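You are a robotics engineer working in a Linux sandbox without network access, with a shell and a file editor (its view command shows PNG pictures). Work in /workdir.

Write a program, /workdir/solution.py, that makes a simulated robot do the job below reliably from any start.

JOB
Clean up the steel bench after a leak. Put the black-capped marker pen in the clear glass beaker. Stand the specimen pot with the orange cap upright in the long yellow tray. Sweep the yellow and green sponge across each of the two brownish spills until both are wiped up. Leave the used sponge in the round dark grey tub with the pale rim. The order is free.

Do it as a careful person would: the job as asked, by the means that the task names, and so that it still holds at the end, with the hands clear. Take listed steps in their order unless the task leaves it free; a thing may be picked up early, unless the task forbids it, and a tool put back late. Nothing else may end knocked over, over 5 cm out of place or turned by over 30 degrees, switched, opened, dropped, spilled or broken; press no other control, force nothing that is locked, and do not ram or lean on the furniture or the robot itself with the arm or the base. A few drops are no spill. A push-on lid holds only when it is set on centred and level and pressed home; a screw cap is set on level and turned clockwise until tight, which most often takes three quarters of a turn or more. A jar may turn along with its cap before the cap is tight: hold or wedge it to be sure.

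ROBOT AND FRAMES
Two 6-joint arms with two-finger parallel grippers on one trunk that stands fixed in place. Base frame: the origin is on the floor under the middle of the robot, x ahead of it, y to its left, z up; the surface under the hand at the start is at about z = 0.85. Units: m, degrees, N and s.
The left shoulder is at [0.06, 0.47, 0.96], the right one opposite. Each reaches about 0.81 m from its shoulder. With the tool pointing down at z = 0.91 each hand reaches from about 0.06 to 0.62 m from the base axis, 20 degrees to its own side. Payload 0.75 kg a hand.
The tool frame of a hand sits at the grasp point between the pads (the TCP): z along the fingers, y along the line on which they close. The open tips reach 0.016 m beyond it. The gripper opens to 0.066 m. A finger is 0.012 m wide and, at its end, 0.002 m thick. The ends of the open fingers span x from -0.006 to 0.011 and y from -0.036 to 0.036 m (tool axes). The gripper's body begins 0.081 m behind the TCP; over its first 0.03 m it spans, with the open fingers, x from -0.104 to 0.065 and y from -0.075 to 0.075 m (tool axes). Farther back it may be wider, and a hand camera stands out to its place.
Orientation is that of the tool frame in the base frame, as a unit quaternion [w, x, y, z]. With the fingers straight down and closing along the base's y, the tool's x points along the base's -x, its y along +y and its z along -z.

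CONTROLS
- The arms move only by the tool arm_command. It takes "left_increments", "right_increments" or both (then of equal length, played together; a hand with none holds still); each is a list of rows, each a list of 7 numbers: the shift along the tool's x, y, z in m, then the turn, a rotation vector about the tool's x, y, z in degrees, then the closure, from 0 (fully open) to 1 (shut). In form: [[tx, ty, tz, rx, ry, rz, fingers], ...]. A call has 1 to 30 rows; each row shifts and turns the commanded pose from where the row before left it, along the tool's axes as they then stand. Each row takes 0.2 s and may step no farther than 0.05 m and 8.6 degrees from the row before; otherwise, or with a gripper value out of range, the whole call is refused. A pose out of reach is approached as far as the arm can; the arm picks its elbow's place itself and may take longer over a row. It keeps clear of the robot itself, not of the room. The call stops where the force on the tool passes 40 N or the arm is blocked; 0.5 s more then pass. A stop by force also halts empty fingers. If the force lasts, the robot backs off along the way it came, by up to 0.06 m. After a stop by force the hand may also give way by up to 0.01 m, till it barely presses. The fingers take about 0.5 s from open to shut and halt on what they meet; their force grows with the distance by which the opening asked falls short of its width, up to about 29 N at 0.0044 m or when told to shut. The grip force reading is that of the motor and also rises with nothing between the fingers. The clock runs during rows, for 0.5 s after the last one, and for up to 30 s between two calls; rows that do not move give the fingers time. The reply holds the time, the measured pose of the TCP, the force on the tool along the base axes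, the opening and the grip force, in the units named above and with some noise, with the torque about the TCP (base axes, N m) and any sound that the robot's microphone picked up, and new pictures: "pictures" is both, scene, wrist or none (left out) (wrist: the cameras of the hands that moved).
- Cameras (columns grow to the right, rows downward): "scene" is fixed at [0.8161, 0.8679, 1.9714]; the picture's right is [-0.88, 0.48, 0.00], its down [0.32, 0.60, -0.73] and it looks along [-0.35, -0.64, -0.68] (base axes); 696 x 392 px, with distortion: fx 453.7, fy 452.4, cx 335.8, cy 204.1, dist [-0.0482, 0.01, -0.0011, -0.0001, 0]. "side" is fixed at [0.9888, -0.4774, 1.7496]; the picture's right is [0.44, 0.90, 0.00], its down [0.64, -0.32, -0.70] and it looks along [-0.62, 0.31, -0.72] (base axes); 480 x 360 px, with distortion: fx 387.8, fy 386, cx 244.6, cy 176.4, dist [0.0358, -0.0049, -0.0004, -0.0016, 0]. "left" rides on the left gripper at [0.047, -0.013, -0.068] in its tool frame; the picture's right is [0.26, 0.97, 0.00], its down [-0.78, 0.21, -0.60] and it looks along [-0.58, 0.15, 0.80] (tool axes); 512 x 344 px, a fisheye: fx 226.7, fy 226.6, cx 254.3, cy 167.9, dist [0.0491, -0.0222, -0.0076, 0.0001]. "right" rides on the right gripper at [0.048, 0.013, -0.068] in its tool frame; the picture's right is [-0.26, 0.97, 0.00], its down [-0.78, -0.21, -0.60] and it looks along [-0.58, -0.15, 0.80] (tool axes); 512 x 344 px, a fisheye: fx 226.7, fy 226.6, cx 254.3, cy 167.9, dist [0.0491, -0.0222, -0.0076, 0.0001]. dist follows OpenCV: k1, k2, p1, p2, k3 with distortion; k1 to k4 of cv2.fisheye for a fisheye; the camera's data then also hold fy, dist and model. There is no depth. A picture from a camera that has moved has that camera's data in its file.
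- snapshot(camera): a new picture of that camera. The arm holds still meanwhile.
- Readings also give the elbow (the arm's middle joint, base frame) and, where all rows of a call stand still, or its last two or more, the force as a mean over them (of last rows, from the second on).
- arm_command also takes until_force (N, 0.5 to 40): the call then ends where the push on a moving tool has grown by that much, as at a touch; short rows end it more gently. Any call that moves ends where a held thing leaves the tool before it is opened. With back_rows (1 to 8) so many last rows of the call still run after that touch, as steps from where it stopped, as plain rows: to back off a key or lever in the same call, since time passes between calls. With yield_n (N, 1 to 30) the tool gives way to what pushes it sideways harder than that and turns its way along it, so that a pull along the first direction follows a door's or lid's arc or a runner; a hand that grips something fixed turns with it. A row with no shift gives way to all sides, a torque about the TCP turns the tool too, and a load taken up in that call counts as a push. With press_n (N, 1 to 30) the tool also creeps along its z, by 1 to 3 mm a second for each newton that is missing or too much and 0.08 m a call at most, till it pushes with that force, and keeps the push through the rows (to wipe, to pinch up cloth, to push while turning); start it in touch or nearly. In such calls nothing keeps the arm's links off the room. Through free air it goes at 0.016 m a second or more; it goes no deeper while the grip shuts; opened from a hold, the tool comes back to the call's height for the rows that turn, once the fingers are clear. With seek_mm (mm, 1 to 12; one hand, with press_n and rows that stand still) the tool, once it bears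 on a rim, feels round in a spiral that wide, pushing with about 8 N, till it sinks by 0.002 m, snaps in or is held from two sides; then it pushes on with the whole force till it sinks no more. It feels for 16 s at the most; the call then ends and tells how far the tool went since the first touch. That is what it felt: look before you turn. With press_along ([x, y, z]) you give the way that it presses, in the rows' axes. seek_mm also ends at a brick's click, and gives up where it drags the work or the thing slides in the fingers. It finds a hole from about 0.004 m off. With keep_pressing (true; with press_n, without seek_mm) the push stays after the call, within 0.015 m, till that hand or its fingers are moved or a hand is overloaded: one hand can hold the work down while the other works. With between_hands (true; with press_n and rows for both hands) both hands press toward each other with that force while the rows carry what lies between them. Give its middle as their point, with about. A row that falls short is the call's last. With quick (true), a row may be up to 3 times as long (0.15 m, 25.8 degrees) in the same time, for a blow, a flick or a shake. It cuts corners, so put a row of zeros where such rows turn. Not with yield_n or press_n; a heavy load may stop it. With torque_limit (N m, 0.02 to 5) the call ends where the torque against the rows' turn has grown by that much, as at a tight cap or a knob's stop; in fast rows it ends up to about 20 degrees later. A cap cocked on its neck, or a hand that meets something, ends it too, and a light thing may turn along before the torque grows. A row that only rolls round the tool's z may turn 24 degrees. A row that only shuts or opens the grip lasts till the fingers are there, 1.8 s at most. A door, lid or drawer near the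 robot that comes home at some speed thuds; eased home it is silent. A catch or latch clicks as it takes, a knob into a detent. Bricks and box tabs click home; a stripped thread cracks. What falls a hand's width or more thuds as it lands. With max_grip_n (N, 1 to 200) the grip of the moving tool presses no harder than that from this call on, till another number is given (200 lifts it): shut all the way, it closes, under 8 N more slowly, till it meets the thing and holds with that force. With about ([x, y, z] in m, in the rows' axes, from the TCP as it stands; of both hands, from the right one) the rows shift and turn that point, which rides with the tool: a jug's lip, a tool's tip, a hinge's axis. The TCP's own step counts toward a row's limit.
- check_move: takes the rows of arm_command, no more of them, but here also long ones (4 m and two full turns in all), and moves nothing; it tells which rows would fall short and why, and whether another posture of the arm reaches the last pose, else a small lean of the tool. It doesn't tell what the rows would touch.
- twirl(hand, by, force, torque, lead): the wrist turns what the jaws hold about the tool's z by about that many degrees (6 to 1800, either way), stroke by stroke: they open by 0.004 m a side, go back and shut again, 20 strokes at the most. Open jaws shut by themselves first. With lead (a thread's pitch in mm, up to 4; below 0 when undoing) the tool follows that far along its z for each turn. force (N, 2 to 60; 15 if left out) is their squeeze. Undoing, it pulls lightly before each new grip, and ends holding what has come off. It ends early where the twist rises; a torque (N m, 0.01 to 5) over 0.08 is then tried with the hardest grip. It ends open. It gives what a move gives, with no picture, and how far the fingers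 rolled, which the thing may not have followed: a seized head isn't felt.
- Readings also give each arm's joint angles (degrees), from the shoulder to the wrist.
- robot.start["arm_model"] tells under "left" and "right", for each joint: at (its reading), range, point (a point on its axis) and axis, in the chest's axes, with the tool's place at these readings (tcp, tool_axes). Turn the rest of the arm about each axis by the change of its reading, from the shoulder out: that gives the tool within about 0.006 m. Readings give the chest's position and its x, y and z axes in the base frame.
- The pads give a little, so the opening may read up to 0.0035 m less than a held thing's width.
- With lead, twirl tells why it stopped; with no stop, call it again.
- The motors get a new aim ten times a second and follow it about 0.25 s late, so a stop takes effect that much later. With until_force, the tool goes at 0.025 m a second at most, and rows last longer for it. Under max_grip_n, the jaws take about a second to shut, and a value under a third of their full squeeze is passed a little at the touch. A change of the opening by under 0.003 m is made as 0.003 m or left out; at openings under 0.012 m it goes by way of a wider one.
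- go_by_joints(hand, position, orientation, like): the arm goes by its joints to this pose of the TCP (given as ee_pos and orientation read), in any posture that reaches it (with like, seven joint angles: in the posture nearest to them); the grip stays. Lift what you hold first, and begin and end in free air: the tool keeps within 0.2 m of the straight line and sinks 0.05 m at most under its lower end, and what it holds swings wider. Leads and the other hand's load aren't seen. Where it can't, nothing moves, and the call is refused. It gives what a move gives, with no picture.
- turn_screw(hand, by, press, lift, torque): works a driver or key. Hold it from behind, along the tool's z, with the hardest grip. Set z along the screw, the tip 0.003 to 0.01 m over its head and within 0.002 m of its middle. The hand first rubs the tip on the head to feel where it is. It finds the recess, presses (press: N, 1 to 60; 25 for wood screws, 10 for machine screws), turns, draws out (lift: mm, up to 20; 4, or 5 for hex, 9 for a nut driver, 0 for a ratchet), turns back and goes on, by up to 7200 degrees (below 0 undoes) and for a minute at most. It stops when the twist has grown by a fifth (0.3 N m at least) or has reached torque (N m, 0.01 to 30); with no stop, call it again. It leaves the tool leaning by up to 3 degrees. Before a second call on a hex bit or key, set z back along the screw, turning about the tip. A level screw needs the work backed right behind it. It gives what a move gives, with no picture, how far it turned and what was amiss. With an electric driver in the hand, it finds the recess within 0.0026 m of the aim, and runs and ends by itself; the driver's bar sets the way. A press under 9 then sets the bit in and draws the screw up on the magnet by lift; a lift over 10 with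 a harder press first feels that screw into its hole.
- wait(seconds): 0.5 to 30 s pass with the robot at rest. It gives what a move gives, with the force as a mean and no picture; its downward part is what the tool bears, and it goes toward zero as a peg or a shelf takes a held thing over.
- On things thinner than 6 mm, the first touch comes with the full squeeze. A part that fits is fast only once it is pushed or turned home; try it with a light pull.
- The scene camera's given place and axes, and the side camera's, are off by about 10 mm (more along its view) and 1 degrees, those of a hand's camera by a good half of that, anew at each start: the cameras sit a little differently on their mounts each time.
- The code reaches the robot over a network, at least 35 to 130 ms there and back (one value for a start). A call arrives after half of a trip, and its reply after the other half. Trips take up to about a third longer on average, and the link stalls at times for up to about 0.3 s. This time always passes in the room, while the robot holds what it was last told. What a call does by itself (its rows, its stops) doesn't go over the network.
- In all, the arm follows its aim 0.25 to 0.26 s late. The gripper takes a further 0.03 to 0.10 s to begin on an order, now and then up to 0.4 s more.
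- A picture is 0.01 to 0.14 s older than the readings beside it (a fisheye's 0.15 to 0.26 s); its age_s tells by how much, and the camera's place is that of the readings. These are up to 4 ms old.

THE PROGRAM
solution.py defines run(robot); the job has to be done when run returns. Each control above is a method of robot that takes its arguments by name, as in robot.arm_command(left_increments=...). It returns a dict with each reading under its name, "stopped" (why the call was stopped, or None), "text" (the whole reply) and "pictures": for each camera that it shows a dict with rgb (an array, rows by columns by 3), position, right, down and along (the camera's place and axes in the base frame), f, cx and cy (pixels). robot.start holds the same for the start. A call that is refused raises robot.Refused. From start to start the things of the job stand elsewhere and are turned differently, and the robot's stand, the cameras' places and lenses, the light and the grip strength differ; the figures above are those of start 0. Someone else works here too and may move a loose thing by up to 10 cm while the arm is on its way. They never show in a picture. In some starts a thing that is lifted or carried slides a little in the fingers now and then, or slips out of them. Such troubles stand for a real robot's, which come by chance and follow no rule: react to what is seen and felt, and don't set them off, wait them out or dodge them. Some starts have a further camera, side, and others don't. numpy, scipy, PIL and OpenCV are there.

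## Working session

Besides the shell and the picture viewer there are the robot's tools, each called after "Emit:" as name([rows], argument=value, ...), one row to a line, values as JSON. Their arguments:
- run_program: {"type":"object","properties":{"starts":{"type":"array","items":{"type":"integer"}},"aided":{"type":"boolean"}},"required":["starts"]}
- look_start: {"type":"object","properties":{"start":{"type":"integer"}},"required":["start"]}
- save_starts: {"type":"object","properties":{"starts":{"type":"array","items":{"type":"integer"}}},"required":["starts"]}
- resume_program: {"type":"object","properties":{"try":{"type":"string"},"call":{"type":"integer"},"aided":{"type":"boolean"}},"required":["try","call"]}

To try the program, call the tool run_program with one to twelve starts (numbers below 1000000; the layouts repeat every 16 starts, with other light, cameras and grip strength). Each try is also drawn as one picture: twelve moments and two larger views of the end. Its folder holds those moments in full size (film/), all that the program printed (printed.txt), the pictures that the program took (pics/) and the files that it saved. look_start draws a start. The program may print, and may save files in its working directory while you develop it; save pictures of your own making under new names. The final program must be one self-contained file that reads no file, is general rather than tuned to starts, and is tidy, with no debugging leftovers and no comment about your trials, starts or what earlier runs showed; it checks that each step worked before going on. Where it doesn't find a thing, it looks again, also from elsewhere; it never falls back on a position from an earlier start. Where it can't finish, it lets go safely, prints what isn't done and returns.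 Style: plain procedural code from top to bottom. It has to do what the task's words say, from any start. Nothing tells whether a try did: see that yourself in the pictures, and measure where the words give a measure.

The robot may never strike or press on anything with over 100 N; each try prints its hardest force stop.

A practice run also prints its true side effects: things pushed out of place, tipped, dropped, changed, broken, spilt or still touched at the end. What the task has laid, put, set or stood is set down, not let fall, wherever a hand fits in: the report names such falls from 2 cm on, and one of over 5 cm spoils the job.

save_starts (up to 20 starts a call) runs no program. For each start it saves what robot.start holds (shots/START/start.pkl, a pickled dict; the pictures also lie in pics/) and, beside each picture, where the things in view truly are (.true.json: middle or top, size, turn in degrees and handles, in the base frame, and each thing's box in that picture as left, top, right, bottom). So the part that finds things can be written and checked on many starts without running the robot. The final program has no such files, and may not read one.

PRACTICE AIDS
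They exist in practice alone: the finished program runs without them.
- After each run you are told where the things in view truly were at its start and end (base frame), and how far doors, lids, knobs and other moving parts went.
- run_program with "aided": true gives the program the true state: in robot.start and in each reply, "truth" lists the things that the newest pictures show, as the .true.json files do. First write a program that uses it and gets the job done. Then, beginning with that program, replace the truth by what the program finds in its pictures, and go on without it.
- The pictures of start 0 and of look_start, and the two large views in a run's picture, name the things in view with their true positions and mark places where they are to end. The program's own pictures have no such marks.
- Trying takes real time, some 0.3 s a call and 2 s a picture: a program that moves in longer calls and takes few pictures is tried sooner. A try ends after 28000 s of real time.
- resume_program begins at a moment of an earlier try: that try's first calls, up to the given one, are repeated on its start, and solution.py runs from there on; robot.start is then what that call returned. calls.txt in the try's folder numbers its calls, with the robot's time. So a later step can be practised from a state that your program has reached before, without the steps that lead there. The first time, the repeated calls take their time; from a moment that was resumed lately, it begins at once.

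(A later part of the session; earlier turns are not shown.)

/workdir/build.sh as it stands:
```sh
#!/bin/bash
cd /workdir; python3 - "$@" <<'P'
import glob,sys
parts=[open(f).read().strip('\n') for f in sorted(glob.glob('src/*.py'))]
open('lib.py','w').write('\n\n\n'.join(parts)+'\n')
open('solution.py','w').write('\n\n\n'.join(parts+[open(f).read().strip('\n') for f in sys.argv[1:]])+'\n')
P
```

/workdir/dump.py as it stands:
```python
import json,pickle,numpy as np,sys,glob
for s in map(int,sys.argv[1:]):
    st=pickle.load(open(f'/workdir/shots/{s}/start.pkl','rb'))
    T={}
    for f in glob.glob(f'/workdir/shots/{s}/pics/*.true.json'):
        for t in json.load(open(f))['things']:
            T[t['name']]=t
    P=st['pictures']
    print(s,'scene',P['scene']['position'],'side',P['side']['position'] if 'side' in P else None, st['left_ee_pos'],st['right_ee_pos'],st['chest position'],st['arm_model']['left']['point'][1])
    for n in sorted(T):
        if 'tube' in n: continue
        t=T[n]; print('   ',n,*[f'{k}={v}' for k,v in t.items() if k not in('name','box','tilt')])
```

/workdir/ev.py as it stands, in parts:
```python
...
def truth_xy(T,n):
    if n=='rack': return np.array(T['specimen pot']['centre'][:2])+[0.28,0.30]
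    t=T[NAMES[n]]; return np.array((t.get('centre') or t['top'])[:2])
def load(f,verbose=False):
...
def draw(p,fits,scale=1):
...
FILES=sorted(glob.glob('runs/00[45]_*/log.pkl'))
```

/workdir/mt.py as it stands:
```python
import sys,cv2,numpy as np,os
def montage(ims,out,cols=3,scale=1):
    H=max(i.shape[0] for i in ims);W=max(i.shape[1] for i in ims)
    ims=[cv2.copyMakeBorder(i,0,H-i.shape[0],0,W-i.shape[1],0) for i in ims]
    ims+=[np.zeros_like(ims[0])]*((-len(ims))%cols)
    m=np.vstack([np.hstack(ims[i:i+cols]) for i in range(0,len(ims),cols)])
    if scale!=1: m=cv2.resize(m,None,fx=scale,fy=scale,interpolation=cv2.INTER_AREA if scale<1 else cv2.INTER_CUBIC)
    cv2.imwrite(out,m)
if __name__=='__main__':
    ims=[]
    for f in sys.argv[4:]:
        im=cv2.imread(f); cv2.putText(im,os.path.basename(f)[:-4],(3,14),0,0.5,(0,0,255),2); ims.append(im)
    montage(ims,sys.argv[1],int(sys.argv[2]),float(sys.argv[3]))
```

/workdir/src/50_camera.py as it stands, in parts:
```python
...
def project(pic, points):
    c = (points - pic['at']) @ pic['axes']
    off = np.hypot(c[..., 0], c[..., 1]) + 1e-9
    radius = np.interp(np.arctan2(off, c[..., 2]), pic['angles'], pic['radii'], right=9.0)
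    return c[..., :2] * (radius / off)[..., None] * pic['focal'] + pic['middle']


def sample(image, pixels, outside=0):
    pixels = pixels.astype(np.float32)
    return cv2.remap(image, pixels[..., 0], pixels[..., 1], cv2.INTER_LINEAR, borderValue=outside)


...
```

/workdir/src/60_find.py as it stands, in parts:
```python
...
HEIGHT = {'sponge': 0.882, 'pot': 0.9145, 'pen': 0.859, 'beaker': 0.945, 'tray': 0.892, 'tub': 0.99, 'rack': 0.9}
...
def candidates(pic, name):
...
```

```bash
cd /workdir; cat src/40_plan.py src/50_camera.py
```

```text
# ---------------------------------------------------------------- planning round the things on the bench

def grid(xs, ys, zs):
    return np.array([[x, y, z] for x in xs for y in ys for z in zs], float)


def finger_points(width, side):
    """Corners of one finger in tool axes: a wedge that thickens and widens toward the hand."""
    sections = ((TIP, -0.0023, 0.0075, 0.001, 0.003), (-0.004, -0.0093, 0.0117, 0.003, 0.011),
                (-0.026, -0.017, 0.0165, 0.005, 0.02), (-0.04, -0.022, 0.029, 0.006, 0.026),
                (-0.065, -0.031, 0.029, 0.008, 0.034))
    points = np.vstack([grid([x0, x1], [inner, outer], [z]) for z, x0, x1, inner, outer in sections])
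    points[:, 1] = side * (points[:, 1] + width / 2)
    return points


BODY_POINTS = np.vstack([
    grid([-0.028, 0.0, 0.028], np.linspace(-0.075, 0.075, 7), [-0.081, -0.111]),    # rail
    grid([-0.104, -0.08, -0.055], [-0.023, 0.0, 0.023], [-0.081, -0.125]),          # bracket
    grid([0.035, 0.063], [-0.026, 0.0, 0.026], [-0.064, -0.1]),                     # camera
    grid([-0.035, 0.035], [-0.035, 0.0, 0.035], [-0.14, -0.17, -0.2, -0.23])])      # wrist


def block(centre, top, radius=0.0, half=(0.0, 0.0), yaw=0.0):
    """An upright obstacle whose footprint is a rectangle grown by a radius."""
    return {'centre': np.array(centre[:2], float), 'top': top, 'radius': radius, 'half': np.array(half), 'yaw': yaw}


def footprint_gap(points, obstacle):
    d = np.abs((points[..., :2] - obstacle['centre']) @ turn(2, obstacle['yaw'])[:2, :2]) - obstacle['half']
    return np.linalg.norm(np.maximum(d, 0), axis=-1) + np.minimum(d.max(-1), 0) - obstacle['radius']


def clearance(hand, poses, obstacles, width=OPEN, load=None):
    """Least distance of the hand, its forearm and its load from the obstacles; negative if a pose is out of reach."""
    shape = np.vstack([finger_points(width, -1), finger_points(width, 1), BODY_POINTS] + ([] if load is None else [load]))
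    points, low, before = [], [], None
    for place, axes in poses:
        q = arm_joints(hand, place, axes)
        if joint_room(q) < 0 or (before is not None and np.abs(q - before).max() > 40):
            return -1.0
        before = q
        _, _, elbow, wrist = arm_pose(hand, q)
        forearm = wrist + np.linspace(0, 1, 8)[:, None] * (elbow - wrist) - 0.045 * UP
        points += [place + shape @ axes.T, forearm]
        low += [place + BODY_POINTS @ axes.T, forearm]
    points = np.vstack(points)
    least = np.vstack(low)[:, 2].min() - BENCH
    for obstacle in obstacles + [block(SHOULDER[h], 1.0, 0.075) for h in HANDS]:
        side, above = footprint_gap(points, obstacle), points[:, 2] - obstacle['top']
        least = min(least, (np.hypot(np.maximum(side, 0), np.maximum(above, 0))
                            + np.minimum(np.maximum(side, above), 0)).min())
    return least


def within_reach(hand, polar):
    """The polar pose, drawn in or pushed out until the arm holds it with ease."""
    for change in sorted(np.arange(-0.3, 0.2, 0.02), key=abs):
        trial = polar + [change, 0, 0, 0, 0]
        if trial[0] > 0.15 and joint_room(arm_joints(hand, *from_polar(hand, trial))) > 5:
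            return trial
    return polar


def route(hand, start, goal, obstacles, width=OPEN, load=None):
    """The lowest way between two poses that keeps well clear, else the clearest one, and its clearance."""
    a, b = to_polar(hand, start), to_polar(hand, goal)
    wanted = min([0.035] + [clearance(hand, [p], obstacles, width, load) - 0.002 for p in (start, goal)])
    wanted = wanted if wanted > 0 else 0.02
    options = [[a, b]]
    for height in (0.98, 1.02, 1.06, 1.1, 1.14):
        over = [within_reach(hand, np.array([p[0], p[1], max(p[2], height), p[3], p[4]])) for p in (a, b)]
        options.append([a, *over, b])
        for distance in (0.42, 0.32):
            inner = [within_reach(hand, np.array([distance, *p[1:]])) for p in over]
            options.append([a, over[0], *inner, over[1], b])
    best = [], -1.0
    for corners in options:
        poses = swing(hand, corners)
        room = clearance(hand, poses[1:] or poses, obstacles, width, load)
        if room >= wanted:
            return poses, room
        if room > best[1]:
            best = poses, room
    return best
# ---------------------------------------------------------------- cameras

def unit(v):
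    return v / np.linalg.norm(v, axis=-1, keepdims=True)


def project(pic, points):
    c = (points - pic['at']) @ pic['axes']
    off = np.hypot(c[..., 0], c[..., 1]) + 1e-9
    radius = np.interp(np.arctan2(off, c[..., 2]), pic['angles'], pic['radii'], right=9.0)
    return c[..., :2] * (radius / off)[..., None] * pic['focal'] + pic['middle']


def sample(image, pixels, outside=0):
    pixels = pixels.astype(np.float32)
    return cv2.remap(image, pixels[..., 0], pixels[..., 1], cv2.INTER_LINEAR, borderValue=outside)


def silhouette(points, eye):
    """The corners of a convex body's outline, in order, as seen from the eye."""
    d = unit(points - eye)
    z = unit(d.mean(0))
    x = unit(np.cross(z, [0.31, 0.83, 0.46]))
    flat = np.column_stack([d @ x, d @ np.cross(z, x)]) / np.maximum(d @ z, 0.02)[:, None]
    return points[cv2.convexHull(flat.astype(np.float32), returnPoints=False).ravel()]


def covered(pic, points, margin=2):
    """The pixels that a convex body covers."""
    corners = (silhouette(points, pic['at']) - pic['at']) @ pic['axes']
    planes = np.cross(corners, np.roll(corners, -1, 0)).astype(np.float32)
    inside = (pic['rays'] @ planes.T > 0).all(-1)
    return cv2.dilate(inside.astype(np.uint8), np.ones((2 * margin + 1,) * 2, np.uint8)) > 0


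def read_picture(raw):
    """A camera's geometry, with its picture white-balanced."""
    u, _, v = np.linalg.svd(np.column_stack([raw['right'], raw['down'], raw['along']]))
    k = raw.get('dist', np.zeros(5))
    fisheye = raw.get('model') == 'fisheye'
    angles = np.linspace(0, 1.3 if fisheye else 1.05, 500)
    t = angles if fisheye else np.tan(angles)
    radii = t * np.polyval([k[3], k[2], k[1], k[0], 1] if fisheye else [k[4], k[1], k[0], 1], t * t)
    focal, middle = np.array([raw['f'], raw.get('fy', raw['f'])]), np.array([raw['cx'], raw['cy']])
    rgb = np.asarray(raw['rgb'], np.float32)
    flat = (np.stack(np.meshgrid(np.arange(rgb.shape[1]), np.arange(rgb.shape[0])), -1) - middle) / focal
    off = np.linalg.norm(flat, axis=-1) + 1e-9
    angle = np.interp(off, radii, angles)
    rays = np.dstack([flat * (np.sin(angle) / off)[..., None], np.cos(angle)]).astype(np.float32)
    high, low = rgb.max(-1), rgb.min(-1)
    grey = (high > 90) & (high < 240) & (low > 0.8 * high)
    if grey.sum() > 500:
        cast = np.median(rgb[grey] / rgb[grey].mean(-1, keepdims=True), 0)
        rgb = np.minimum(rgb / cast, 255 / cast.max())
    return {'at': np.array(raw['position'], float), 'axes': u @ v, 'angles': angles, 'radii': radii, 'focal': focal,
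            'middle': middle, 'rays': rays, 'rgb': cv2.GaussianBlur(rgb, (0, 0), 0.7),
            'hidden': (off > 1.11) & fisheye, 'hand': None}


def attach_to_hand(pic, hand):
    """Correct a hand camera's place by its measured mount, and mask the fingers."""
    place, axes = tcp(hand)
    shift, twist = rig[hand]['mount']
    pic.update(hand=hand, at=pic['at'] + axes @ shift, axes=axes @ twist @ axes.T @ pic['axes'])
    for side in (-1, 1):
        points = place + finger_points(opening(hand), side) @ axes.T
        pic['hidden'] = pic['hidden'] | covered(pic, points[:12]) | covered(pic, points[8:], 4)
    return pic


def snapshot(camera):
    rig['reply'] = rig['robot'].wait(seconds=0.5)
    return read_picture(rig['robot'].snapshot(camera=camera)['pictures'][camera])


def look(camera):
    pic = snapshot(camera)
    return attach_to_hand(pic, camera) if camera in HANDS else pic


# ---------------------------------------------------------------- fitting outlines

def outline_of(*bodies, count=80):
    """For convex bodies: a function that gives points and tangents along their outline from an eye."""
    def outline(eye):
        points, tangents = [], []
        for body in bodies:
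            corners = silhouette(body, eye)
            sides = np.roll(corners, -1, 0) - corners
            rays = unit(corners - eye)
            ends = np.r_[0, np.cumsum(np.linalg.norm(np.roll(rays, -1, 0) - rays, axis=1) + 1e-9)]
            n = count // len(bodies)
            at = np.interp((np.arange(n) + 0.5) / n * ends[-1], ends, np.arange(len(ends)))
            i = at.astype(int)
            points.append(corners[i] + (at - i)[:, None] * sides[i])
            tangents.append(unit(sides[i]))
        return np.vstack(points), np.vstack(tangents)
    return outline


def fit_outline(pic, score, outline, centre, axes, spread, reaches=(12, 7, 4, 2), contrast=0.25, line=False):
    """Move a body until its outline lies where the score drops (or, with line, peaks).

    The spread tells how far it is expected to shift (m) and to turn (degrees) about each base axis. Returns its
    pose, the share of the outline that is in view, and the share of that which the picture bears out.
    """
    hidden = pic['hidden'].astype(np.float32)
    spread = np.r_[spread[:3], np.radians(spread[3:])]
    change = np.zeros(6)

    def placed(x, points):
        return centre + x[:3] + points @ (Rotation.from_rotvec(x[3:]).as_matrix() @ axes).T

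    for span in reaches:
        now = Rotation.from_rotvec(change[3:]).as_matrix() @ axes
        points, tangents = outline((pic['at'] - centre - change[:3]) @ now)
        pixels = project(pic, placed(change, points))
        ahead = project(pic, placed(change, points + 1e-4 * tangents)) - pixels
        normals = unit(ahead[:, ::-1] * [1, -1] + 1e-12)
        steps = np.arange(-span - 2, span + 2.1, 0.5)
        track = pixels[:, None] + steps[:, None] * normals[:, None]
        profile, blocked = sample(score, track), sample(hidden, track, 1) > 0
        if line:
            edge = profile[:, 4:-4]
        else:
            edge = (profile[:, :-8] + profile[:, 2:-6] - profile[:, 6:-2] - profile[:, 8:]) / 2
        blocked = blocked[:, :-8] | blocked[:, 4:-4] | blocked[:, 8:]
        edge = np.where(blocked, 0, edge)
        best = (edge * (1 - 0.3 * (steps[4:-4] / span) ** 2)).argmax(1)
        in_view = ~blocked[:, 2 * span]
        found = edge[np.arange(len(best)), best] > contrast
        edges = pixels + steps[4:-4][best, None] * normals
        if found.sum() < 6:
            return {'centre': centre, 'axes': axes, 'in_view': in_view.mean(), 'support': 0.0}

        def misses(x):
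            return ((project(pic, placed(x, points)) - edges) * normals).sum(1)

        def residuals(x):
            miss = misses(x)[found]
            soft = max(0.7, span / 3)
            return np.r_[np.sign(miss) * np.sqrt(np.log1p((miss / soft) ** 2)), x / spread]

        change = least_squares(residuals, change, x_scale=spread, method='lm', max_nfev=70).x
    good = found & in_view & (np.abs(misses(change)) < 1.5)
    return {'centre': centre + change[:3], 'axes': Rotation.from_rotvec(change[3:]).as_matrix() @ axes,
            'in_view': in_view.mean(), 'support': good.sum() / max(in_view.sum(), 1)}


def fingertip_outline(width):
    """Points and tangents along the edges by which the hand's camera sees the two fingertips."""
    points, tangents = [], []
    for side in (-1, 1):
        corners = np.array([[0.0145, 0.0181, -0.0218], [0.0065, 0.003, TIP], [0.0065, 0.001, TIP],
                            [-0.0033, 0.001, TIP], [-0.0269, 0.0072, -0.0518]]) + [0.001, width / 2, 0]
        corners[:, 1] *= side
        for i, shares in ((0, np.linspace(0, 0.93, 16)), (2, np.linspace(0.15, 0.85, 8)), (3, np.linspace(0.05, 1, 20))):
            edge = corners[i + 1] - corners[i]
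            points += [corners[i] + t * edge for t in shares]
            tangents += [unit(-side * edge)] * len(shares)
    return np.array(points), np.array(tangents)


def measure_mount(hand, pics):
    """Find from the open fingers how the hand's camera really sits. The last picture is of the present pose."""
    place, axes = tcp(hand)
    pic = dict(pics[-1], at=(pics[-1]['at'] - place) @ axes, axes=axes.T @ pics[-1]['axes'])
    brightest = np.max([p['rgb'].max(-1) for p in pics], 0)
    dark = np.clip((140 - brightest) / 60, 0, 1)
    points, tangents = fingertip_outline(opening(hand))
    fits = [fit_outline(pic, dark, lambda eye: (points - pic['at'], tangents), pic['at'] + [dx, 0, dz], np.eye(3),
                        [0.01, 0.01, 0.015, 0.5, 0.5, 0.5], (30, 20, 12, 6, 3, 2))
            for dx in (-0.005, 0.005) for dz in (-0.008, 0.008)]
    fit = max(fits, key=lambda f: f['support'])
    if fit['support'] > 0.6:
        rig[hand]['mount'] = (pic['at'] - fit['centre']) @ fit['axes'], fit['axes'].T
    return fit['support']
```

```bash
cd /workdir; cat src/60_find.py; cat ev.py; cat collect.py
```

```text
# ---------------------------------------------------------------- finding the things

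def ring(radius, zs=(0.0,), count=40):
    a = np.linspace(0, 2 * np.pi, count, endpoint=False)
    return np.vstack([np.column_stack([radius * np.cos(a), radius * np.sin(a), np.full(count, z)]) for z in zs])


def rounded_box(length, width, zs, radius):
    corners = grid([radius - length / 2, length / 2 - radius], [radius - width / 2, width / 2 - radius], [0.0])
    return np.vstack([ring(radius, zs, 16) + corner for corner in corners])


def rod(radius, xs):
    return ring(radius, xs, 20)[:, [2, 0, 1]]


# Each thing's own frame has its origin at this height when it rests on the bench, and x along its length.
HEIGHT = {'sponge': 0.882, 'pot': 0.9145, 'pen': 0.859, 'beaker': 0.945, 'tray': 0.892, 'tub': 0.99, 'rack': 0.9}
SPONGE_PAD = rounded_box(0.09, 0.06, (-0.007, 0.0), 0.007)
SPONGE = rounded_box(0.09, 0.06, (-0.032, 0.0), 0.007)
POT_CAP = ring(0.021, (-0.0065, 0.0065))
POT_BODY = ring(0.017, (-0.0645, -0.0065), 16)
PEN_CAP, PEN_BARREL, PEN_PLUG = rod(0.009, (0.022, 0.0675)), rod(0.008, (-0.06, 0.022)), rod(0.007, (-0.0675, -0.061))
BEAKER_RIM = ring(0.0345)
TRAY = grid([-0.12, 0.12], [-0.028, 0.028], [-0.042, 0.0])
TUB_RIM, TUB_MOUTH = ring(0.106), ring(0.076)
RACK = grid([-0.08, 0.08], [-0.042, 0.042], [-0.05, 0.0])


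def ramp(value, low, high):
    return np.clip((value - low) / (high - low), 0, 1)


def colour_score(pic, colour):
    """From 0 to 1: how much each pixel looks like this colour."""
    if colour not in pic:
        hue, saturation, value = cv2.split(cv2.cvtColor(pic['rgb'], cv2.COLOR_RGB2HSV))
        red, green, blue = cv2.split(pic['rgb'])
        if colour == 'green':
            score = ramp(np.minimum(green - red, 1.5 * (green - blue)) / (green + 20), 0.04, 0.26)
        elif colour == 'orange':
            score = ramp(saturation, 0.15, 0.55) * ramp(np.abs(wrap(hue - 18)), 22, 15) * ramp(value, 70, 130)
        elif colour == 'yellow':
            score = ramp(saturation, 0.25, 0.7) * ramp(np.abs(hue - 46), 18, 11) * ramp(value, 25, 50)
        elif colour == 'blue':
            score = ramp(saturation, 0.25, 0.6) * ramp(np.abs(hue - 217), 20, 12)
        elif colour == 'tan':
            score = ramp(saturation, 0.06, 0.3) * ramp(np.abs(hue - 36), 32, 22) * ramp(value, 80, 120)
        else:
            size = 9 if colour == 'line' else 61
            around = cv2.morphologyEx(value, cv2.MORPH_CLOSE, np.ones((size, size), np.uint8))
            shade = 1 - value / (around + 5)
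            score = ramp(shade, 0.04, 0.4) if colour == 'line' else ramp(shade, 0.3, 0.7)
        pic[colour] = score.astype(np.float32)
    return pic[colour]


CELL = 0.002
MAP_XY = np.stack(np.meshgrid(np.arange(0.1, 0.8, CELL), np.arange(-0.85, 0.85, CELL)), -1)


def top_view(pic, score, height):
    """The score laid onto the level plane at this height, and where that plane is in view."""
    if height not in pic:
        points = np.dstack([MAP_XY, np.full(MAP_XY.shape[:2], height)])
        pixels = project(pic, points)
        steep = pic['at'][2] - height > 0.3 * np.linalg.norm(MAP_XY - pic['at'][:2], axis=-1)
        pic[height] = pixels, steep & (sample(pic['hidden'].astype(np.float32), pixels, 1) == 0)
    pixels, in_view = pic[height]
    return sample(score, pixels) * in_view, in_view


def patches(mask, smallest, largest):
    """Connected patches of a top view with an area (m2) in this range: their points, middle and long direction."""
    count, labels, stats, _ = cv2.connectedComponentsWithStats(mask.astype(np.uint8))
    found = []
    for i in sorted(range(1, count), key=lambda i: -stats[i, 4]):
        if smallest < stats[i, 4] * CELL ** 2 < largest:
            points = MAP_XY[labels == i]
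            middle, size, angle = cv2.minAreaRect(points.astype(np.float32))
            found.append({'points': points, 'middle': np.array(middle), 'yaw': angle + 90 * (size[1] > size[0]),
                          'length': max(size), 'width': min(size)})
    return found[:8]


def fit_resting(pic, name, score, outline, middle, yaw, **options):
    """Fit a thing that rests on the bench. Height and tilt give a little, since the camera's pose is not exact."""
    centre = np.array([middle[0], middle[1], HEIGHT[name]])
    give = 0.004 + 0.03 * np.linalg.norm((centre - pic['at'])[:2]) if pic['hand'] else 0.002
    tilt = 1.5 if pic['hand'] else 0.3
    fit = fit_outline(pic, score, outline, centre, turn(2, yaw), [0.04, 0.04, give, tilt, tilt, 25], **options)
    fit['yaw'] = bearing(fit['axes'][:, 0])
    if abs(fit['centre'][2] - centre[2]) > 0.016 + 3 * give or fit['axes'][2, 2] < np.cos(np.radians(11)):
        fit['support'] = 0.0
    return fit


def mean_inside(pic, image, fit, points):
    """Mean of an image over points of a fitted thing, as far as they are in view."""
    pixels = project(pic, fit['centre'] + points @ fit['axes'].T)[None]
    in_view = sample(pic['hidden'].astype(np.float32), pixels, 1) == 0
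    return sample(image, pixels)[in_view].mean() if in_view.any() else np.nan


def coloured_candidates(pic, name, colour, body, areas):
    """Fits of a one-coloured body, begun at each patch of its colour and at the place where it last was."""
    score = colour_score(pic, colour)
    mask = cv2.morphologyEx(np.uint8(top_view(pic, score, HEIGHT[name] + body[:, 2].mean())[0] > 0.55),
                            cv2.MORPH_CLOSE, np.ones((3, 3), np.uint8))
    seeds = [(p['middle'], p['yaw']) for p in patches(mask, *areas)]
    if name in world:
        seeds.append((world[name]['centre'], world[name]['yaw']))
    spans = (25, 14, 8, 4, 2) if pic['hand'] else (6, 4, 2)
    fits = [fit_resting(pic, name, score, outline_of(body), middle, yaw, reaches=spans) for middle, yaw in seeds]
    inner = body.mean(0) + 0.6 * (body - body.mean(0))
    return [f for f in fits if mean_inside(pic, score, f, inner) > 0.55]


def pen_candidates(pic):
    """The pen is a black cap in line with a white barrel and a black plug."""
    dark = colour_score(pic, 'dark')
    seeds = []
    for p in patches(top_view(pic, dark, HEIGHT['pen'])[0] > 0.5, 0.00035, 0.0026):
        if 0.028 < p['length'] < 0.09 and p['width'] < 0.045:
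            seeds += [(p['middle'] - 0.045 * along(yaw)[:2], yaw) for yaw in (p['yaw'], p['yaw'] + 180)]
    if 'pen' in world:
        seeds.append((world['pen']['centre'], world['pen']['yaw']))
    spans = (16, 10, 6, 3, 2) if pic['hand'] else (5, 3, 2)
    fits = [fit_resting(pic, 'pen', dark, outline_of(PEN_CAP, PEN_PLUG), middle, yaw, reaches=spans, contrast=0.15)
            for middle, yaw in seeds]
    return [f for f in fits if looks_like_pen(pic, f)]


def looks_like_pen(pic, fit):
    light = pic['rgb'].min(-1)
    cap, barrel, plug = (mean_inside(pic, light, fit, grid(np.linspace(a, b, 8), [-0.003, 0.003], [0.002]))
                         for a, b in ((0.03, 0.06), (-0.05, 0.01), (-0.067, -0.064)))
    return barrel > 110 and cap < 0.5 * barrel and not plug > 0.8 * barrel


def beaker_candidates(pic):
    """Of the glass only the rim shows well: a thin dark ring with nothing coloured or black inside it."""
    line = colour_score(pic, 'line') * ramp(pic['rgb'].max(-1), 20, 50)
    view, in_view = top_view(pic, line, HEIGHT['beaker'])
    radius = np.linalg.norm(np.mgrid[-26:27, -26:27], axis=0) * CELL
    on, off = np.float32(np.abs(radius - 0.0345) < 0.002), np.float32(np.abs(np.abs(radius - 0.0345) - 0.008) < 0.003)
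    match = cv2.filter2D(view, -1, on / on.sum() - off / off.sum())
    seeds = []
    for _ in range(4):
        peak = np.unravel_index(match.argmax(), match.shape)
        seeds.append(MAP_XY[peak])
        match[np.linalg.norm(MAP_XY - seeds[-1], axis=-1) < 0.025] = -1
    if 'beaker' in world:
        seeds.append(world['beaker']['centre'])
    fits = [fit_resting(pic, 'beaker', line, outline_of(BEAKER_RIM), middle, 0, reaches=(7, 4, 2), line=True)
            for middle in seeds]
    plain = np.float32(pic['rgb'].min(-1) > np.maximum(0.85 * pic['rgb'].max(-1), 70))
    for fit in fits:
        fit['plain'] = mean_inside(pic, plain, fit, np.vstack([ring(0.012), ring(0.024)]))
        fit['stray'] = mean_inside(pic, line, fit, np.vstack([ring(0.028), ring(0.041)]))
        fit['line'] = mean_inside(pic, line, fit, BEAKER_RIM)
    return fits


def tub_candidates(pic):
    """The tub is a wide dark mouth inside a pale ring."""
    dark = np.float32(ramp(pic['rgb'].max(-1), 150, 70))
    mask = cv2.morphologyEx(np.uint8(top_view(pic, dark, HEIGHT['tub'])[0] > 0.5), cv2.MORPH_OPEN, np.ones((7, 7), np.uint8))
    seeds = [p['middle'] for p in patches(mask, 0.005, 0.025)] + ([world['tub']['centre']] if 'tub' in world else [])
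    spans = (40, 20, 10, 5, 3) if pic['hand'] else (8, 4, 2)
    fits = [fit_resting(pic, 'tub', dark, outline_of(TUB_MOUTH), middle, 0, reaches=spans) for middle in seeds]
    return [f for f in fits if mean_inside(pic, dark, f, ring(0.092)) < 0.3 and mean_inside(pic, dark, f, ring(0.06)) > 0.7]


def candidates(pic, name):
    if name == 'sponge':
        return coloured_candidates(pic, name, 'green', SPONGE_PAD, (0.0015, 0.012))
    if name == 'pot':
        return coloured_candidates(pic, name, 'orange', POT_CAP, (0.0006, 0.006))
    if name == 'tray':
        return coloured_candidates(pic, name, 'yellow', TRAY, (0.006, 0.05))
    if name == 'rack':
        return coloured_candidates(pic, name, 'blue', RACK, (0.005, 0.035))
    return {'pen': pen_candidates, 'beaker': beaker_candidates, 'tub': tub_candidates}[name](pic)
import pickle,glob,numpy as np,cv2,sys,time
import lib as S
from mt import montage
np.set_printoptions(linewidth=200,suppress=True,precision=3)
NAMES={'sponge':'sponge','pot':'specimen pot','pen':'marker pen','beaker':'lab beaker','tray':'drip tray','tub':'waste tub'}
def truth_xy(T,n):
    if n=='rack': return np.array(T['specimen pot']['centre'][:2])+[0.28,0.30]
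    t=T[NAMES[n]]; return np.array((t.get('centre') or t['top'])[:2])
def load(f,verbose=False):
    st,log,T=pickle.load(open(f,'rb')); out=[]
    for h in S.HANDS:
        S.rig[h]={'mount':(np.zeros(3),np.eye(3))}
        rs=[r for r in log if r['hand']==h][:2]; S.rig['reply']=rs[-1]
        sup=S.measure_mount(h,[S.read_picture(st['pictures'][h])]+[S.read_picture(r['pictures'][h]) for r in rs])
        if verbose: print(f,h,'mount',sup,S.rig[h]['mount'][0]*1e3,np.degrees(S.Rotation.from_matrix(S.rig[h]['mount'][1]).as_rotvec()))
    T=dict(T)
    for i,r in enumerate(log):
        h=r['hand']; S.rig['reply']=r; p=S.read_picture(r['pictures'][h])
        if h in S.HANDS: S.attach_to_hand(p,h); p['tcp']=S.tcp(h)
        Ti=dict(T)
        for t in r['truth']:
            if t['name'] in('marker pen','sponge','lab beaker'): Ti[t['name']]=t
        p['tag']=f"{f.split('/')[1][4:]} {i} {r['tag']}"; p['T']=Ti; out.append(p)
    return out
BODY={'sponge':[S.SPONGE_PAD],'pot':[S.POT_CAP],'pen':[S.PEN_CAP,S.PEN_PLUG],'beaker':[S.BEAKER_RIM],'tray':[S.TRAY],'tub':[S.TUB_MOUTH],'rack':[S.RACK]}
def draw(p,fits,scale=1):
    im=p['rgb'][:,:,::-1].clip(0,255).astype(np.uint8).copy()
    im=cv2.resize(im,None,fx=scale,fy=scale,interpolation=cv2.INTER_CUBIC)
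    for c in cv2.findContours(cv2.resize(p['hidden'].astype(np.uint8),None,fx=scale,fy=scale),cv2.RETR_LIST,cv2.CHAIN_APPROX_NONE)[0]: cv2.drawContours(im,[c],0,(255,255,0),1)
    for n,f in fits:
        pts,_=S.outline_of(*BODY[n])((p['at']-f['centre'])@f['axes']); u=(S.project(p,f['centre']+pts@f['axes'].T)+.5)*scale-.5
        for a in u: cv2.circle(im,tuple(a.round().astype(int)),0,(255,0,255),-1 if scale<1.4 else 2)
        cv2.putText(im,f"{n[:3]}{f['support']:.2f}",tuple(u.mean(0).astype(int)),0,0.4,(0,0,255),1)
    cv2.putText(im,p.get('tag',''),(3,14),0,0.5,(0,0,255),2)
    return im
FILES=sorted(glob.glob('runs/00[45]_*/log.pkl'))
import pickle
def run(robot):
    rig.update(robot=robot,reply=robot.start)
    for h in HANDS: rig[h]={'lag':np.array([0,-0.3,-0.2,0,-0.4,0.]),'closure':0.0}
    T={}; log=[]
    def upd(r):
        for t in r.get('truth',[]):
            if t['name'] in('pot cap','specimen pot') and t['centre'][1]>0.3: continue
            T[t['name']]=t
    upd(robot.start)
    def snap(h,tag):
        robot.wait(seconds=0.5)
        r=robot.snapshot(camera=h); upd(r); r['tag']=tag; r['hand']=h; log.append(r)
        if h+'_ee_pos' not in r: r.update({k:v for k,v in rig['reply'].items() if k.startswith(h)})
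    def obs():
        o=[block(T['lab beaker']['centre'],0.945,0.04),block(T['waste tub']['centre'],0.99,0.108),block(T['specimen pot']['centre'],0.921,0.021),
           block(T['drip tray']['top'],0.892,0,(0.122,0.028),T['drip tray']['yaw']),block([T['specimen pot']['centre'][0]+0.725,0],0.955,0,(0.5,1))]
        return o
    def go(h,pose,tag):
        ps,room=route(h,tcp(h),pose,obs() if 'specimen pot' in T else [])
        if room<0.01: print('skip',tag,room); return False
        s=follow(h,ps); e0=tcp(h)[0]-pose[0]; s=s or reach(h,pose,0.002)

        snap(h,tag); return True
    def best(h,point,heads,leans,back):
        c=[]
        for hd in heads:
            for ln in leans:
                R=tool_axes(hd,ln); ps=[(np.array(point)-R[:,2]*d,R) for d in back]
                c.append((min(clearance(h,ps,obs()),0.03)*1000+min(min(joint_room(arm_joints(h,*p)) for p in ps),15)-0.1*abs(ln),ps))
        return max(c,key=lambda x:x[0])[1]
    A=np.array
    go('right',(A([0.32,-0.42,1.14]),tool_axes(10,0)),'survey')
    for p,hd in(([0.3,0.12,1.13],-20),([0.3,0.3,1.13],-20),([0.3,0.48,1.13],0),([0.44,0.42,1.13],0),([0.44,0.2,1.13],-20)):
        go('left',(A(p),tool_axes(hd,0)),'survey')
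    r=robot.snapshot(camera='scene'); upd(r); r['tag']='scene'; r['hand']='scene'; log.append(r)
    h='left'
    c=A(T['sponge']['corners']); e=[c[1]-c[0],c[2]-c[1]]; y=bearing(max(e,key=lambda v:np.hypot(*v[:2])))
    for p in best(h,[*T['sponge']['centre'][:2],0.88],[y,y+180],[0],[0.14,0.08,0.045]): go(h,p,'sponge')
    pen=T['marker pen']
    cand=[best(h,A(pen['centre'])-0.05*along(pen['yaw']+k),[pen['yaw']+k],[25],[0.15,0.09,0.045]) for k in(0,180)]
    for p in max(cand,key=lambda ps:clearance(h,ps,obs())): go(h,p,'pen')
    b=T['lab beaker']['centre']
    for p in best(h,[b[0],b[1],1.0],[bearing(b-SHOULDER[h])],[0,15],[0.08]): go(h,p,'beaker')
    ps=best(h,[b[0],b[1],1.09],np.arange(0,360,15),[-55],[0.0]); go(h,ps[0],'beaker'); go(h,(ps[0][0]-0.05*UP,ps[0][1]),'beaker')
    t=T['drip tray']['top']
    for p in best(h,[t[0],t[1],0.92],np.arange(0,360,15),[30],[0.12,0.05]): go(h,p,'tray')
    t=T['specimen pot']['centre']
    for p in best(h,[t[0],t[1],0.915],bearing(t-SHOULDER[h])+np.arange(-30,31,15),[20,30,40],[0.13,0.05]): go(h,p,'pot')
    go(h,(A([0.3,0.47,1.14]),tool_axes(0,0)),'survey')
    h='right'
    for p,hd in(([0.3,-0.2,1.13],20),([0.42,-0.15,1.08],20),([0.3,-0.05,1.06],30)):
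        go(h,(A(p),tool_axes(hd,0)),'survey')
    for p in best(h,[t[0],t[1],0.915],bearing(t-SHOULDER[h])+np.arange(-30,31,15),[0,15],[0.1,0.04]): go(h,p,'pot')
    t=T['waste tub']['centre']
    for p in best(h,[t[0],t[1],0.99],[bearing(t-SHOULDER[h])],[0],[0.12,0.05]): go(h,p,'tub')
    pickle.dump((robot.start,log,T),open('log.pkl','wb'))
```

View /workdir/start0/pics/000_scene.png

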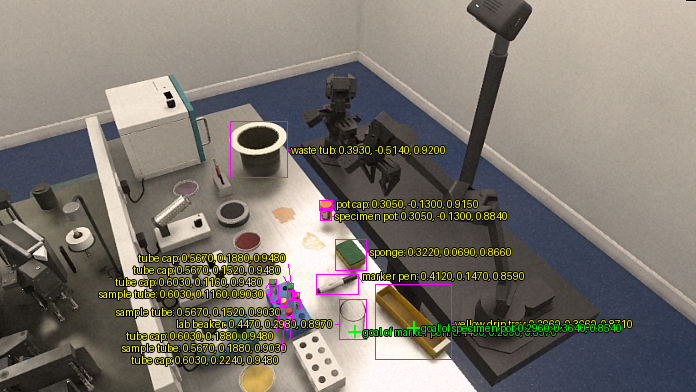

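```bash
cd /workdir; python3 mt.py v/sc_a.png 2 1 shots/{1,2,3,4,5,6}/pics/*scene.png; ls shots/1/pics; python3 dump.py 0
```

```text
000_left.json
000_left.png
000_left.true.json
000_right.json
000_right.png
000_right.true.json
000_scene.json
000_scene.png
000_scene.true.json
000_side.json
000_side.png
000_side.true.json
0 scene [0.8161 0.8679 1.9714] side [ 0.9888 -0.4774  1.7496] [0.2682, 0.1105, 1.1762] [0.2716, -0.1024, 1.177] [-0.0001, -0.0001, 0.96] [0.06, 0.47, 0.0]
    drip tray top=[0.296, 0.364, 0.854] size=[0.234, 0.05] yaw=-81.0
    lab beaker centre=[0.447, 0.298, 0.897] size=[0.075, 0.071, 0.095] yaw=23.0 foot_top_z=[0.85, 0.945]
    marker pen centre=[0.412, 0.147, 0.859] size=[0.135, 0.02, 0.018] yaw=177.0 foot_top_z=[0.85, 0.868]
    pot cap centre=[0.305, -0.13, 0.915] size=[0.042, 0.042, 0.013] yaw=90.0 foot_top_z=[0.908, 0.921]
    specimen pot centre=[0.305, -0.13, 0.884] size=[0.036, 0.034, 0.068] yaw=90.0 foot_top_z=[0.85, 0.918]
    sponge centre=[0.322, 0.069, 0.866] corners=[[0.29, 0.112, 0.853], [0.294, 0.023, 0.853], [0.354, 0.026, 0.853], [0.35, 0.115, 0.879]] top_z=0.882
    waste tub centre=[0.393, -0.514, 0.92] size=[0.216, 0.211, 0.14] yaw=-9.0 foot_top_z=[0.85, 0.99]
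    yellow drip tray centre=[0.296, 0.366, 0.871] size=[0.243, 0.056, 0.042] yaw=-81.0 foot_top_z=[0.85, 0.892]
```

View /workdir/v/sc_a.png

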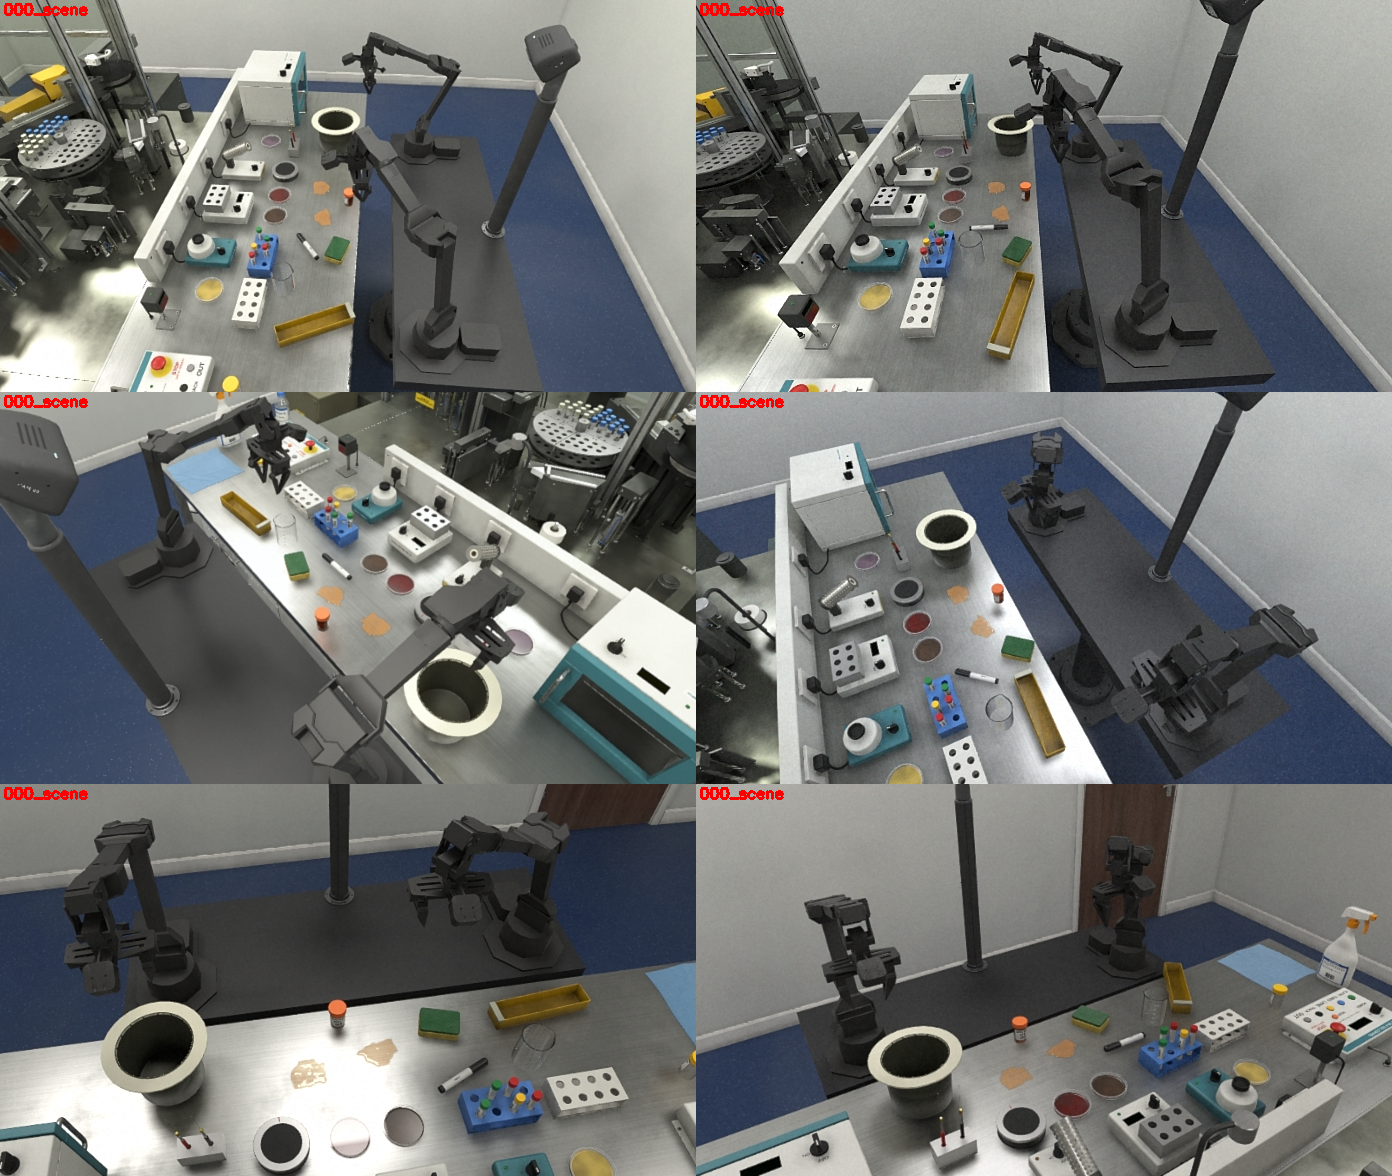

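```bash
cd /workdir; cat > ev2.py <<'P'
import os; os.environ['OMP_NUM_THREADS']='1'; os.environ['OPENBLAS_NUM_THREADS']='1'
from ev import *
import multiprocessing as mp
cv2.setNumThreads(1)
names=sys.argv[1:] or ['sponge','pot','tray','tub','pen','beaker','rack']
def job(f):
    out=[]
    for k,p in enumerate(load(f)):
        for n in names:
            t=truth_xy(p['T'],n); t3=np.r_[t,S.HEIGHT[n]]
            u=S.project(p,t3); vis=S.sample(p['hidden'].astype(np.float32),u[None,None],1)[0,0]==0
            fs=S.candidates(p,n)
            for x in fs: x['err']=x['centre']-t3; x['range']=np.linalg.norm(x['centre']-p['at'])
            out.append(dict(f=f,k=k,tag=p['tag'],name=n,vis=vis,fits=fs,hand=p['hand'],range=np.linalg.norm(t3-p['at']),steep=(p['at'][2]-t3[2])/np.linalg.norm((t3-p['at'])[:2])))
    return out
if __name__=='__main__':
    with mp.Pool(2) as P: R=sum(P.map(job,FILES),[])
    pickle.dump(R,open('v/ev2.pkl','wb'))
    for n in names:
        rs=[r for r in R if r['name']==n]
        tp=[];fp=[];miss=[]
        for r in rs:
            lim=0.025+0.1*min(r['range'],0.4)
            g=[x for x in r['fits'] if np.hypot(*x['err'][:2])<lim]; b=[x for x in r['fits'] if np.hypot(*x['err'][:2])>=lim]
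            if g: tp.append((max(g,key=lambda x:x['support']),r))
            elif r['vis'] and r['steep']>0.6 and r['range']<0.4: miss.append(r['tag'])
            fp+=[(x,r) for x in b]
        print('==',n,'tp',len(tp),'miss',len(miss),miss[:12])
        near=[x for x,r in tp if r['range']<0.45 and r['steep']>0.6 and x['in_view']>0.6]
        print('  tp support pct',np.percentile([x['support'] for x in near],[0,5,10,25,50]),len(near),' err xy/z mm',np.percentile([np.hypot(*x['err'][:2])*1e3 for x in near],[50,90,100]),np.percentile([x['err'][2]*1e3 for x in near],[0,10,50,90,100]))
        print('  scene',[(round(x['support'],2),(x['err']*1e3).round().tolist()) for x,r in tp if not r['hand']])
        fp.sort(key=lambda a:-a[0]['support']*(a[0]['in_view']>0.5))
        for x,r in fp[:6]: print('  fp',r['tag'],'sup %.2f view %.2f range %.2f'%(x['support'],x['in_view'],x['range']),x['centre'],{k:round(float(x[k]),2) for k in('plain','stray','line') if k in x})
P
./build.sh; time python3 ev2.py
```

```text
== sponge tp 95 miss 1 ['start10 11 pen']
  tp support pct [0.537 1.    1.    1.    1.   ] 61  err xy/z mm [ 6.948 14.565 25.673] [-13.925  -0.812   7.701  14.209  26.171]
  scene [(np.float64(0.81), [6.0, -11.0, -0.0]), (np.float64(1.0), [-0.0, -19.0, -0.0]), (np.float64(1.0), [-24.0, 9.0, 0.0]), (np.float64(1.0), [8.0, -26.0, -2.0]), (np.float64(1.0), [20.0, 1.0, -2.0]), (np.float64(1.0), [7.0, -13.0, -1.0])]
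  fp start10 12 pen sup 1.00 view 0.56 range 0.13 [0.338 0.148 0.869] {}
  fp start6 18 survey sup 0.91 view 0.55 range 0.55 [0.309 0.047 0.839] {}
  fp start10 11 pen sup 0.71 view 1.00 range 0.17 [0.345 0.151 0.856] {}
  fp start18 24 pot sup 0.55 view 0.53 range 0.62 [0.744 0.312 0.886] {}
  fp start1 24 pot sup 0.50 view 0.70 range 0.69 [0.783 0.366 0.875] {}
== pot tp 64 miss 3 ['start1 24 pot', 'start1 25 pot', 'start18 24 pot']
  tp support pct [0.838 1.    1.    1.    1.   ] 42  err xy/z mm [ 6.319 15.164 22.218] [-12.149  -5.506  -0.187   4.967  14.9  ]
  scene [(np.float64(1.0), [8.0, -14.0, -0.0]), (np.float64(1.0), [-25.0, 9.0, 0.0]), (np.float64(1.0), [6.0, -23.0, 1.0]), (np.float64(1.0), [21.0, 9.0, 0.0]), (np.float64(1.0), [10.0, -12.0, 0.0])]
  fp start10 3 survey sup 1.00 view 1.00 range 0.59 [0.746 0.615 0.906] {}
  fp start10 4 survey sup 1.00 view 1.00 range 0.53 [0.766 0.632 0.891] {}
  fp start10 5 survey sup 1.00 view 0.82 range 0.65 [0.761 0.658 0.907] {}
  fp start10 20 survey sup 1.00 view 1.00 range 0.61 [0.754 0.62  0.902] {}
  fp start6 3 survey sup 1.00 view 1.00 range 0.59 [0.743 0.617 0.901] {}
  fp start6 4 survey sup 1.00 view 1.00 range 0.52 [0.744 0.63  0.892] {}
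== tray tp 73 miss 2 ['start18 14 beaker', 'start6 13 beaker']
  tp support pct [0.705 0.917 0.932 0.961 0.984] 49  err xy/z mm [14.255 28.429 38.832] [-45.377 -25.134 -17.039  -6.36   -0.783]
  scene [(np.float64(0.84), [6.0, -11.0, -2.0]), (np.float64(0.89), [-1.0, -16.0, -2.0]), (np.float64(0.8), [-28.0, 14.0, -3.0]), (np.float64(0.7), [10.0, -28.0, -2.0]), (np.float64(0.74), [19.0, -5.0, -2.0]), (np.float64(0.94), [5.0, -15.0, -2.0])]
  fp start13 24 pot sup 1.00 view 1.00 range 0.66 [0.43  0.553 0.871] {}
  fp start6 22 pot sup 0.96 view 1.00 range 0.74 [0.268 0.578 0.874] {}
  fp start10 8 sponge sup 0.52 view 0.53 range 0.35 [0.384 0.414 0.889] {}
== tub tp 33 miss 0 []
  tp support pct [0.74  0.786 0.815 0.9   0.962] 21  err xy/z mm [ 6.424 10.467 20.459] [-3.906 -1.424  1.263  6.607  8.219]
  scene [(np.float64(1.0), [10.0, -18.0, 2.0]), (np.float64(1.0), [3.0, -27.0, -0.0]), (np.float64(0.9), [-10.0, 2.0, 9.0]), (np.float64(1.0), [4.0, -18.0, 4.0]), (np.float64(1.0), [14.0, -8.0, 1.0])]
  fp start4 19 survey sup 0.41 view 1.00 range 0.64 [0.8   0.697 0.994] {}
  fp start13 13 beaker sup 0.23 view 0.91 range 0.31 [0.725 0.364 0.993] {}
  fp start4 17 pot sup 0.31 view 0.16 range 0.11 [ 0.311 -0.013  0.999] {}
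  fp start1 1 survey sup 0.25 view 0.40 range 0.21 [0.2   0.139 0.991] {}
  fp start1 2 survey sup 0.28 view 0.40 range 0.22 [0.197 0.292 0.991] {}
  fp start10 16 tray sup 0.26 view 0.44 range 0.14 [0.148 0.352 0.987] {}
== pen tp 42 miss 30 ['start4 15 tray', 'start1 7 sponge', 'start1 8 sponge', 'start1 9 sponge', 'start1 10 pen', 'start10 8 sponge', 'start10 9 sponge', 'start10 11 pen', 'start10 18 pot', 'start10 24 pot', 'start13 5 survey', 'start13 7 sponge']
  tp support pct [0.45  0.682 0.727 0.75  0.838] 29  err xy/z mm [10.048 16.462 32.669] [-15.668 -10.496   0.809  12.765  30.18 ]
  scene [(np.float64(1.0), [9.0, -8.0, 0.0]), (np.float64(0.88), [0.0, -14.0, 0.0]), (np.float64(0.96), [19.0, 4.0, -0.0])]
  fp start6 1 survey sup 1.00 view 0.80 range 0.91 [0.793 0.756 0.831] {}
  fp start6 5 survey sup 0.99 view 1.00 range 0.72 [0.763 0.715 0.854] {}
  fp start4 10 pen sup 0.97 view 0.80 range 0.37 [0.722 0.174 0.85 ] {}
  fp start10 10 pen sup 0.96 view 1.00 range 0.56 [0.752 0.262 0.855] {}
  fp start6 18 survey sup 0.96 view 1.00 range 0.68 [0.783 0.691 0.849] {}
  fp start10 5 survey sup 0.94 view 1.00 range 0.66 [0.734 0.686 0.909] {}
== beaker tp 61 miss 3 ['start4 5 survey', 'start1 2 survey', 'start13 3 survey']
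  tp support pct [0.7   0.805 0.824 0.916 0.938] 38  err xy/z mm [ 4.752 12.516 62.079] [-9.761 -7.885 -1.101  7.075 14.538]
  scene [(np.float64(0.96), [5.0, -5.0, -0.0]), (np.float64(0.9), [9.0, -34.0, -0.0]), (np.float64(0.99), [17.0, 5.0, -0.0]), (np.float64(0.68), [9.0, -18.0, -0.0])]
  fp start10 26 tub sup 1.00 view 0.90 range 0.48 [ 0.702 -0.612  0.941] {'plain': 0.95, 'stray': 0.34, 'line': 0.55}
  fp start1 10 pen sup 0.96 view 0.60 range 0.32 [0.482 0.013 0.943] {'plain': 0.62, 'stray': 0.62, 'line': 0.9}
  fp start4 7 sponge sup 0.95 view 0.75 range 0.35 [ 0.565 -0.147  0.948] {'plain': 0.83, 'stray': 0.49, 'line': 0.72}
  fp start18 6 scene sup 0.94 view 1.00 range 1.58 [ 0.643 -0.133  0.945] {'plain': 0.0, 'stray': 0.37, 'line': 0.58}
  fp start6 25 tub sup 0.93 view 0.89 range 0.41 [ 0.631 -0.478  0.951] {'plain': 0.84, 'stray': 0.39, 'line': 0.48}
  fp start1 6 scene sup 0.93 view 1.00 range 1.53 [ 0.518 -0.049  0.945] {'plain': 0.12, 'stray': 0.47, 'line': 0.63}
== rack tp 41 miss 5 ['start4 12 beaker', 'start4 14 beaker', 'start1 13 beaker', 'start13 4 survey', 'start13 15 beaker']
  tp support pct [0.587 0.678 0.704 0.732 0.76 ] 18  err xy/z mm [24.82  33.416 38.397] [-38.086 -35.012 -20.383  -7.22   -2.538]
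  scene [(np.float64(0.48), [7.0, -21.0, -1.0]), (np.float64(0.59), [-24.0, 14.0, -2.0]), (np.float64(0.54), [2.0, -23.0, -2.0]), (np.float64(0.56), [2.0, -5.0, -2.0])]
  fp start13 18 pot sup 0.85 view 0.60 range 0.57 [0.752 0.322 0.852] {}
  fp start10 11 pen sup 0.77 view 0.81 range 0.36 [0.622 0.159 0.881] {}
  fp start18 10 pen sup 0.76 view 1.00 range 0.47 [0.724 0.194 0.877] {}
  fp start10 24 pot sup 0.69 view 1.00 range 0.63 [0.67  0.206 0.856] {}
  fp start10 25 pot sup 0.69 view 1.00 range 0.57 [0.645 0.19  0.883] {}
  fp start10 10 pen sup 0.68 view 1.00 range 0.44 [0.654 0.171 0.849] {}
real	1m41.431s
user	2m54.784s
sys	0m6.359s
```

```bash
cd /workdir; cat > t1.py <<'P'
from ev import *
R=pickle.load(open('v/ev2.pkl','rb'))
want=[('start1',9),('start1',10),('start10',11),('start13',10),('start18',11),('start1',12)]
ims=[]
cache={}
for s,k in want:
    f=[x for x in FILES if x.split('/')[1].endswith(s)][0]
    if f not in cache: cache[f]=load(f)
    p=cache[f][k]
    fits=[(r['name'],x) for r in R if r['f']==f and r['k']==k for x in r['fits'] if x['support']>0.6 and r['name']!='beaker']
    ims.append(draw(p,fits,1.4))
montage(ims,'v/a.png',2,1)
P
python3 t1.py
```

```text
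(no output)
```

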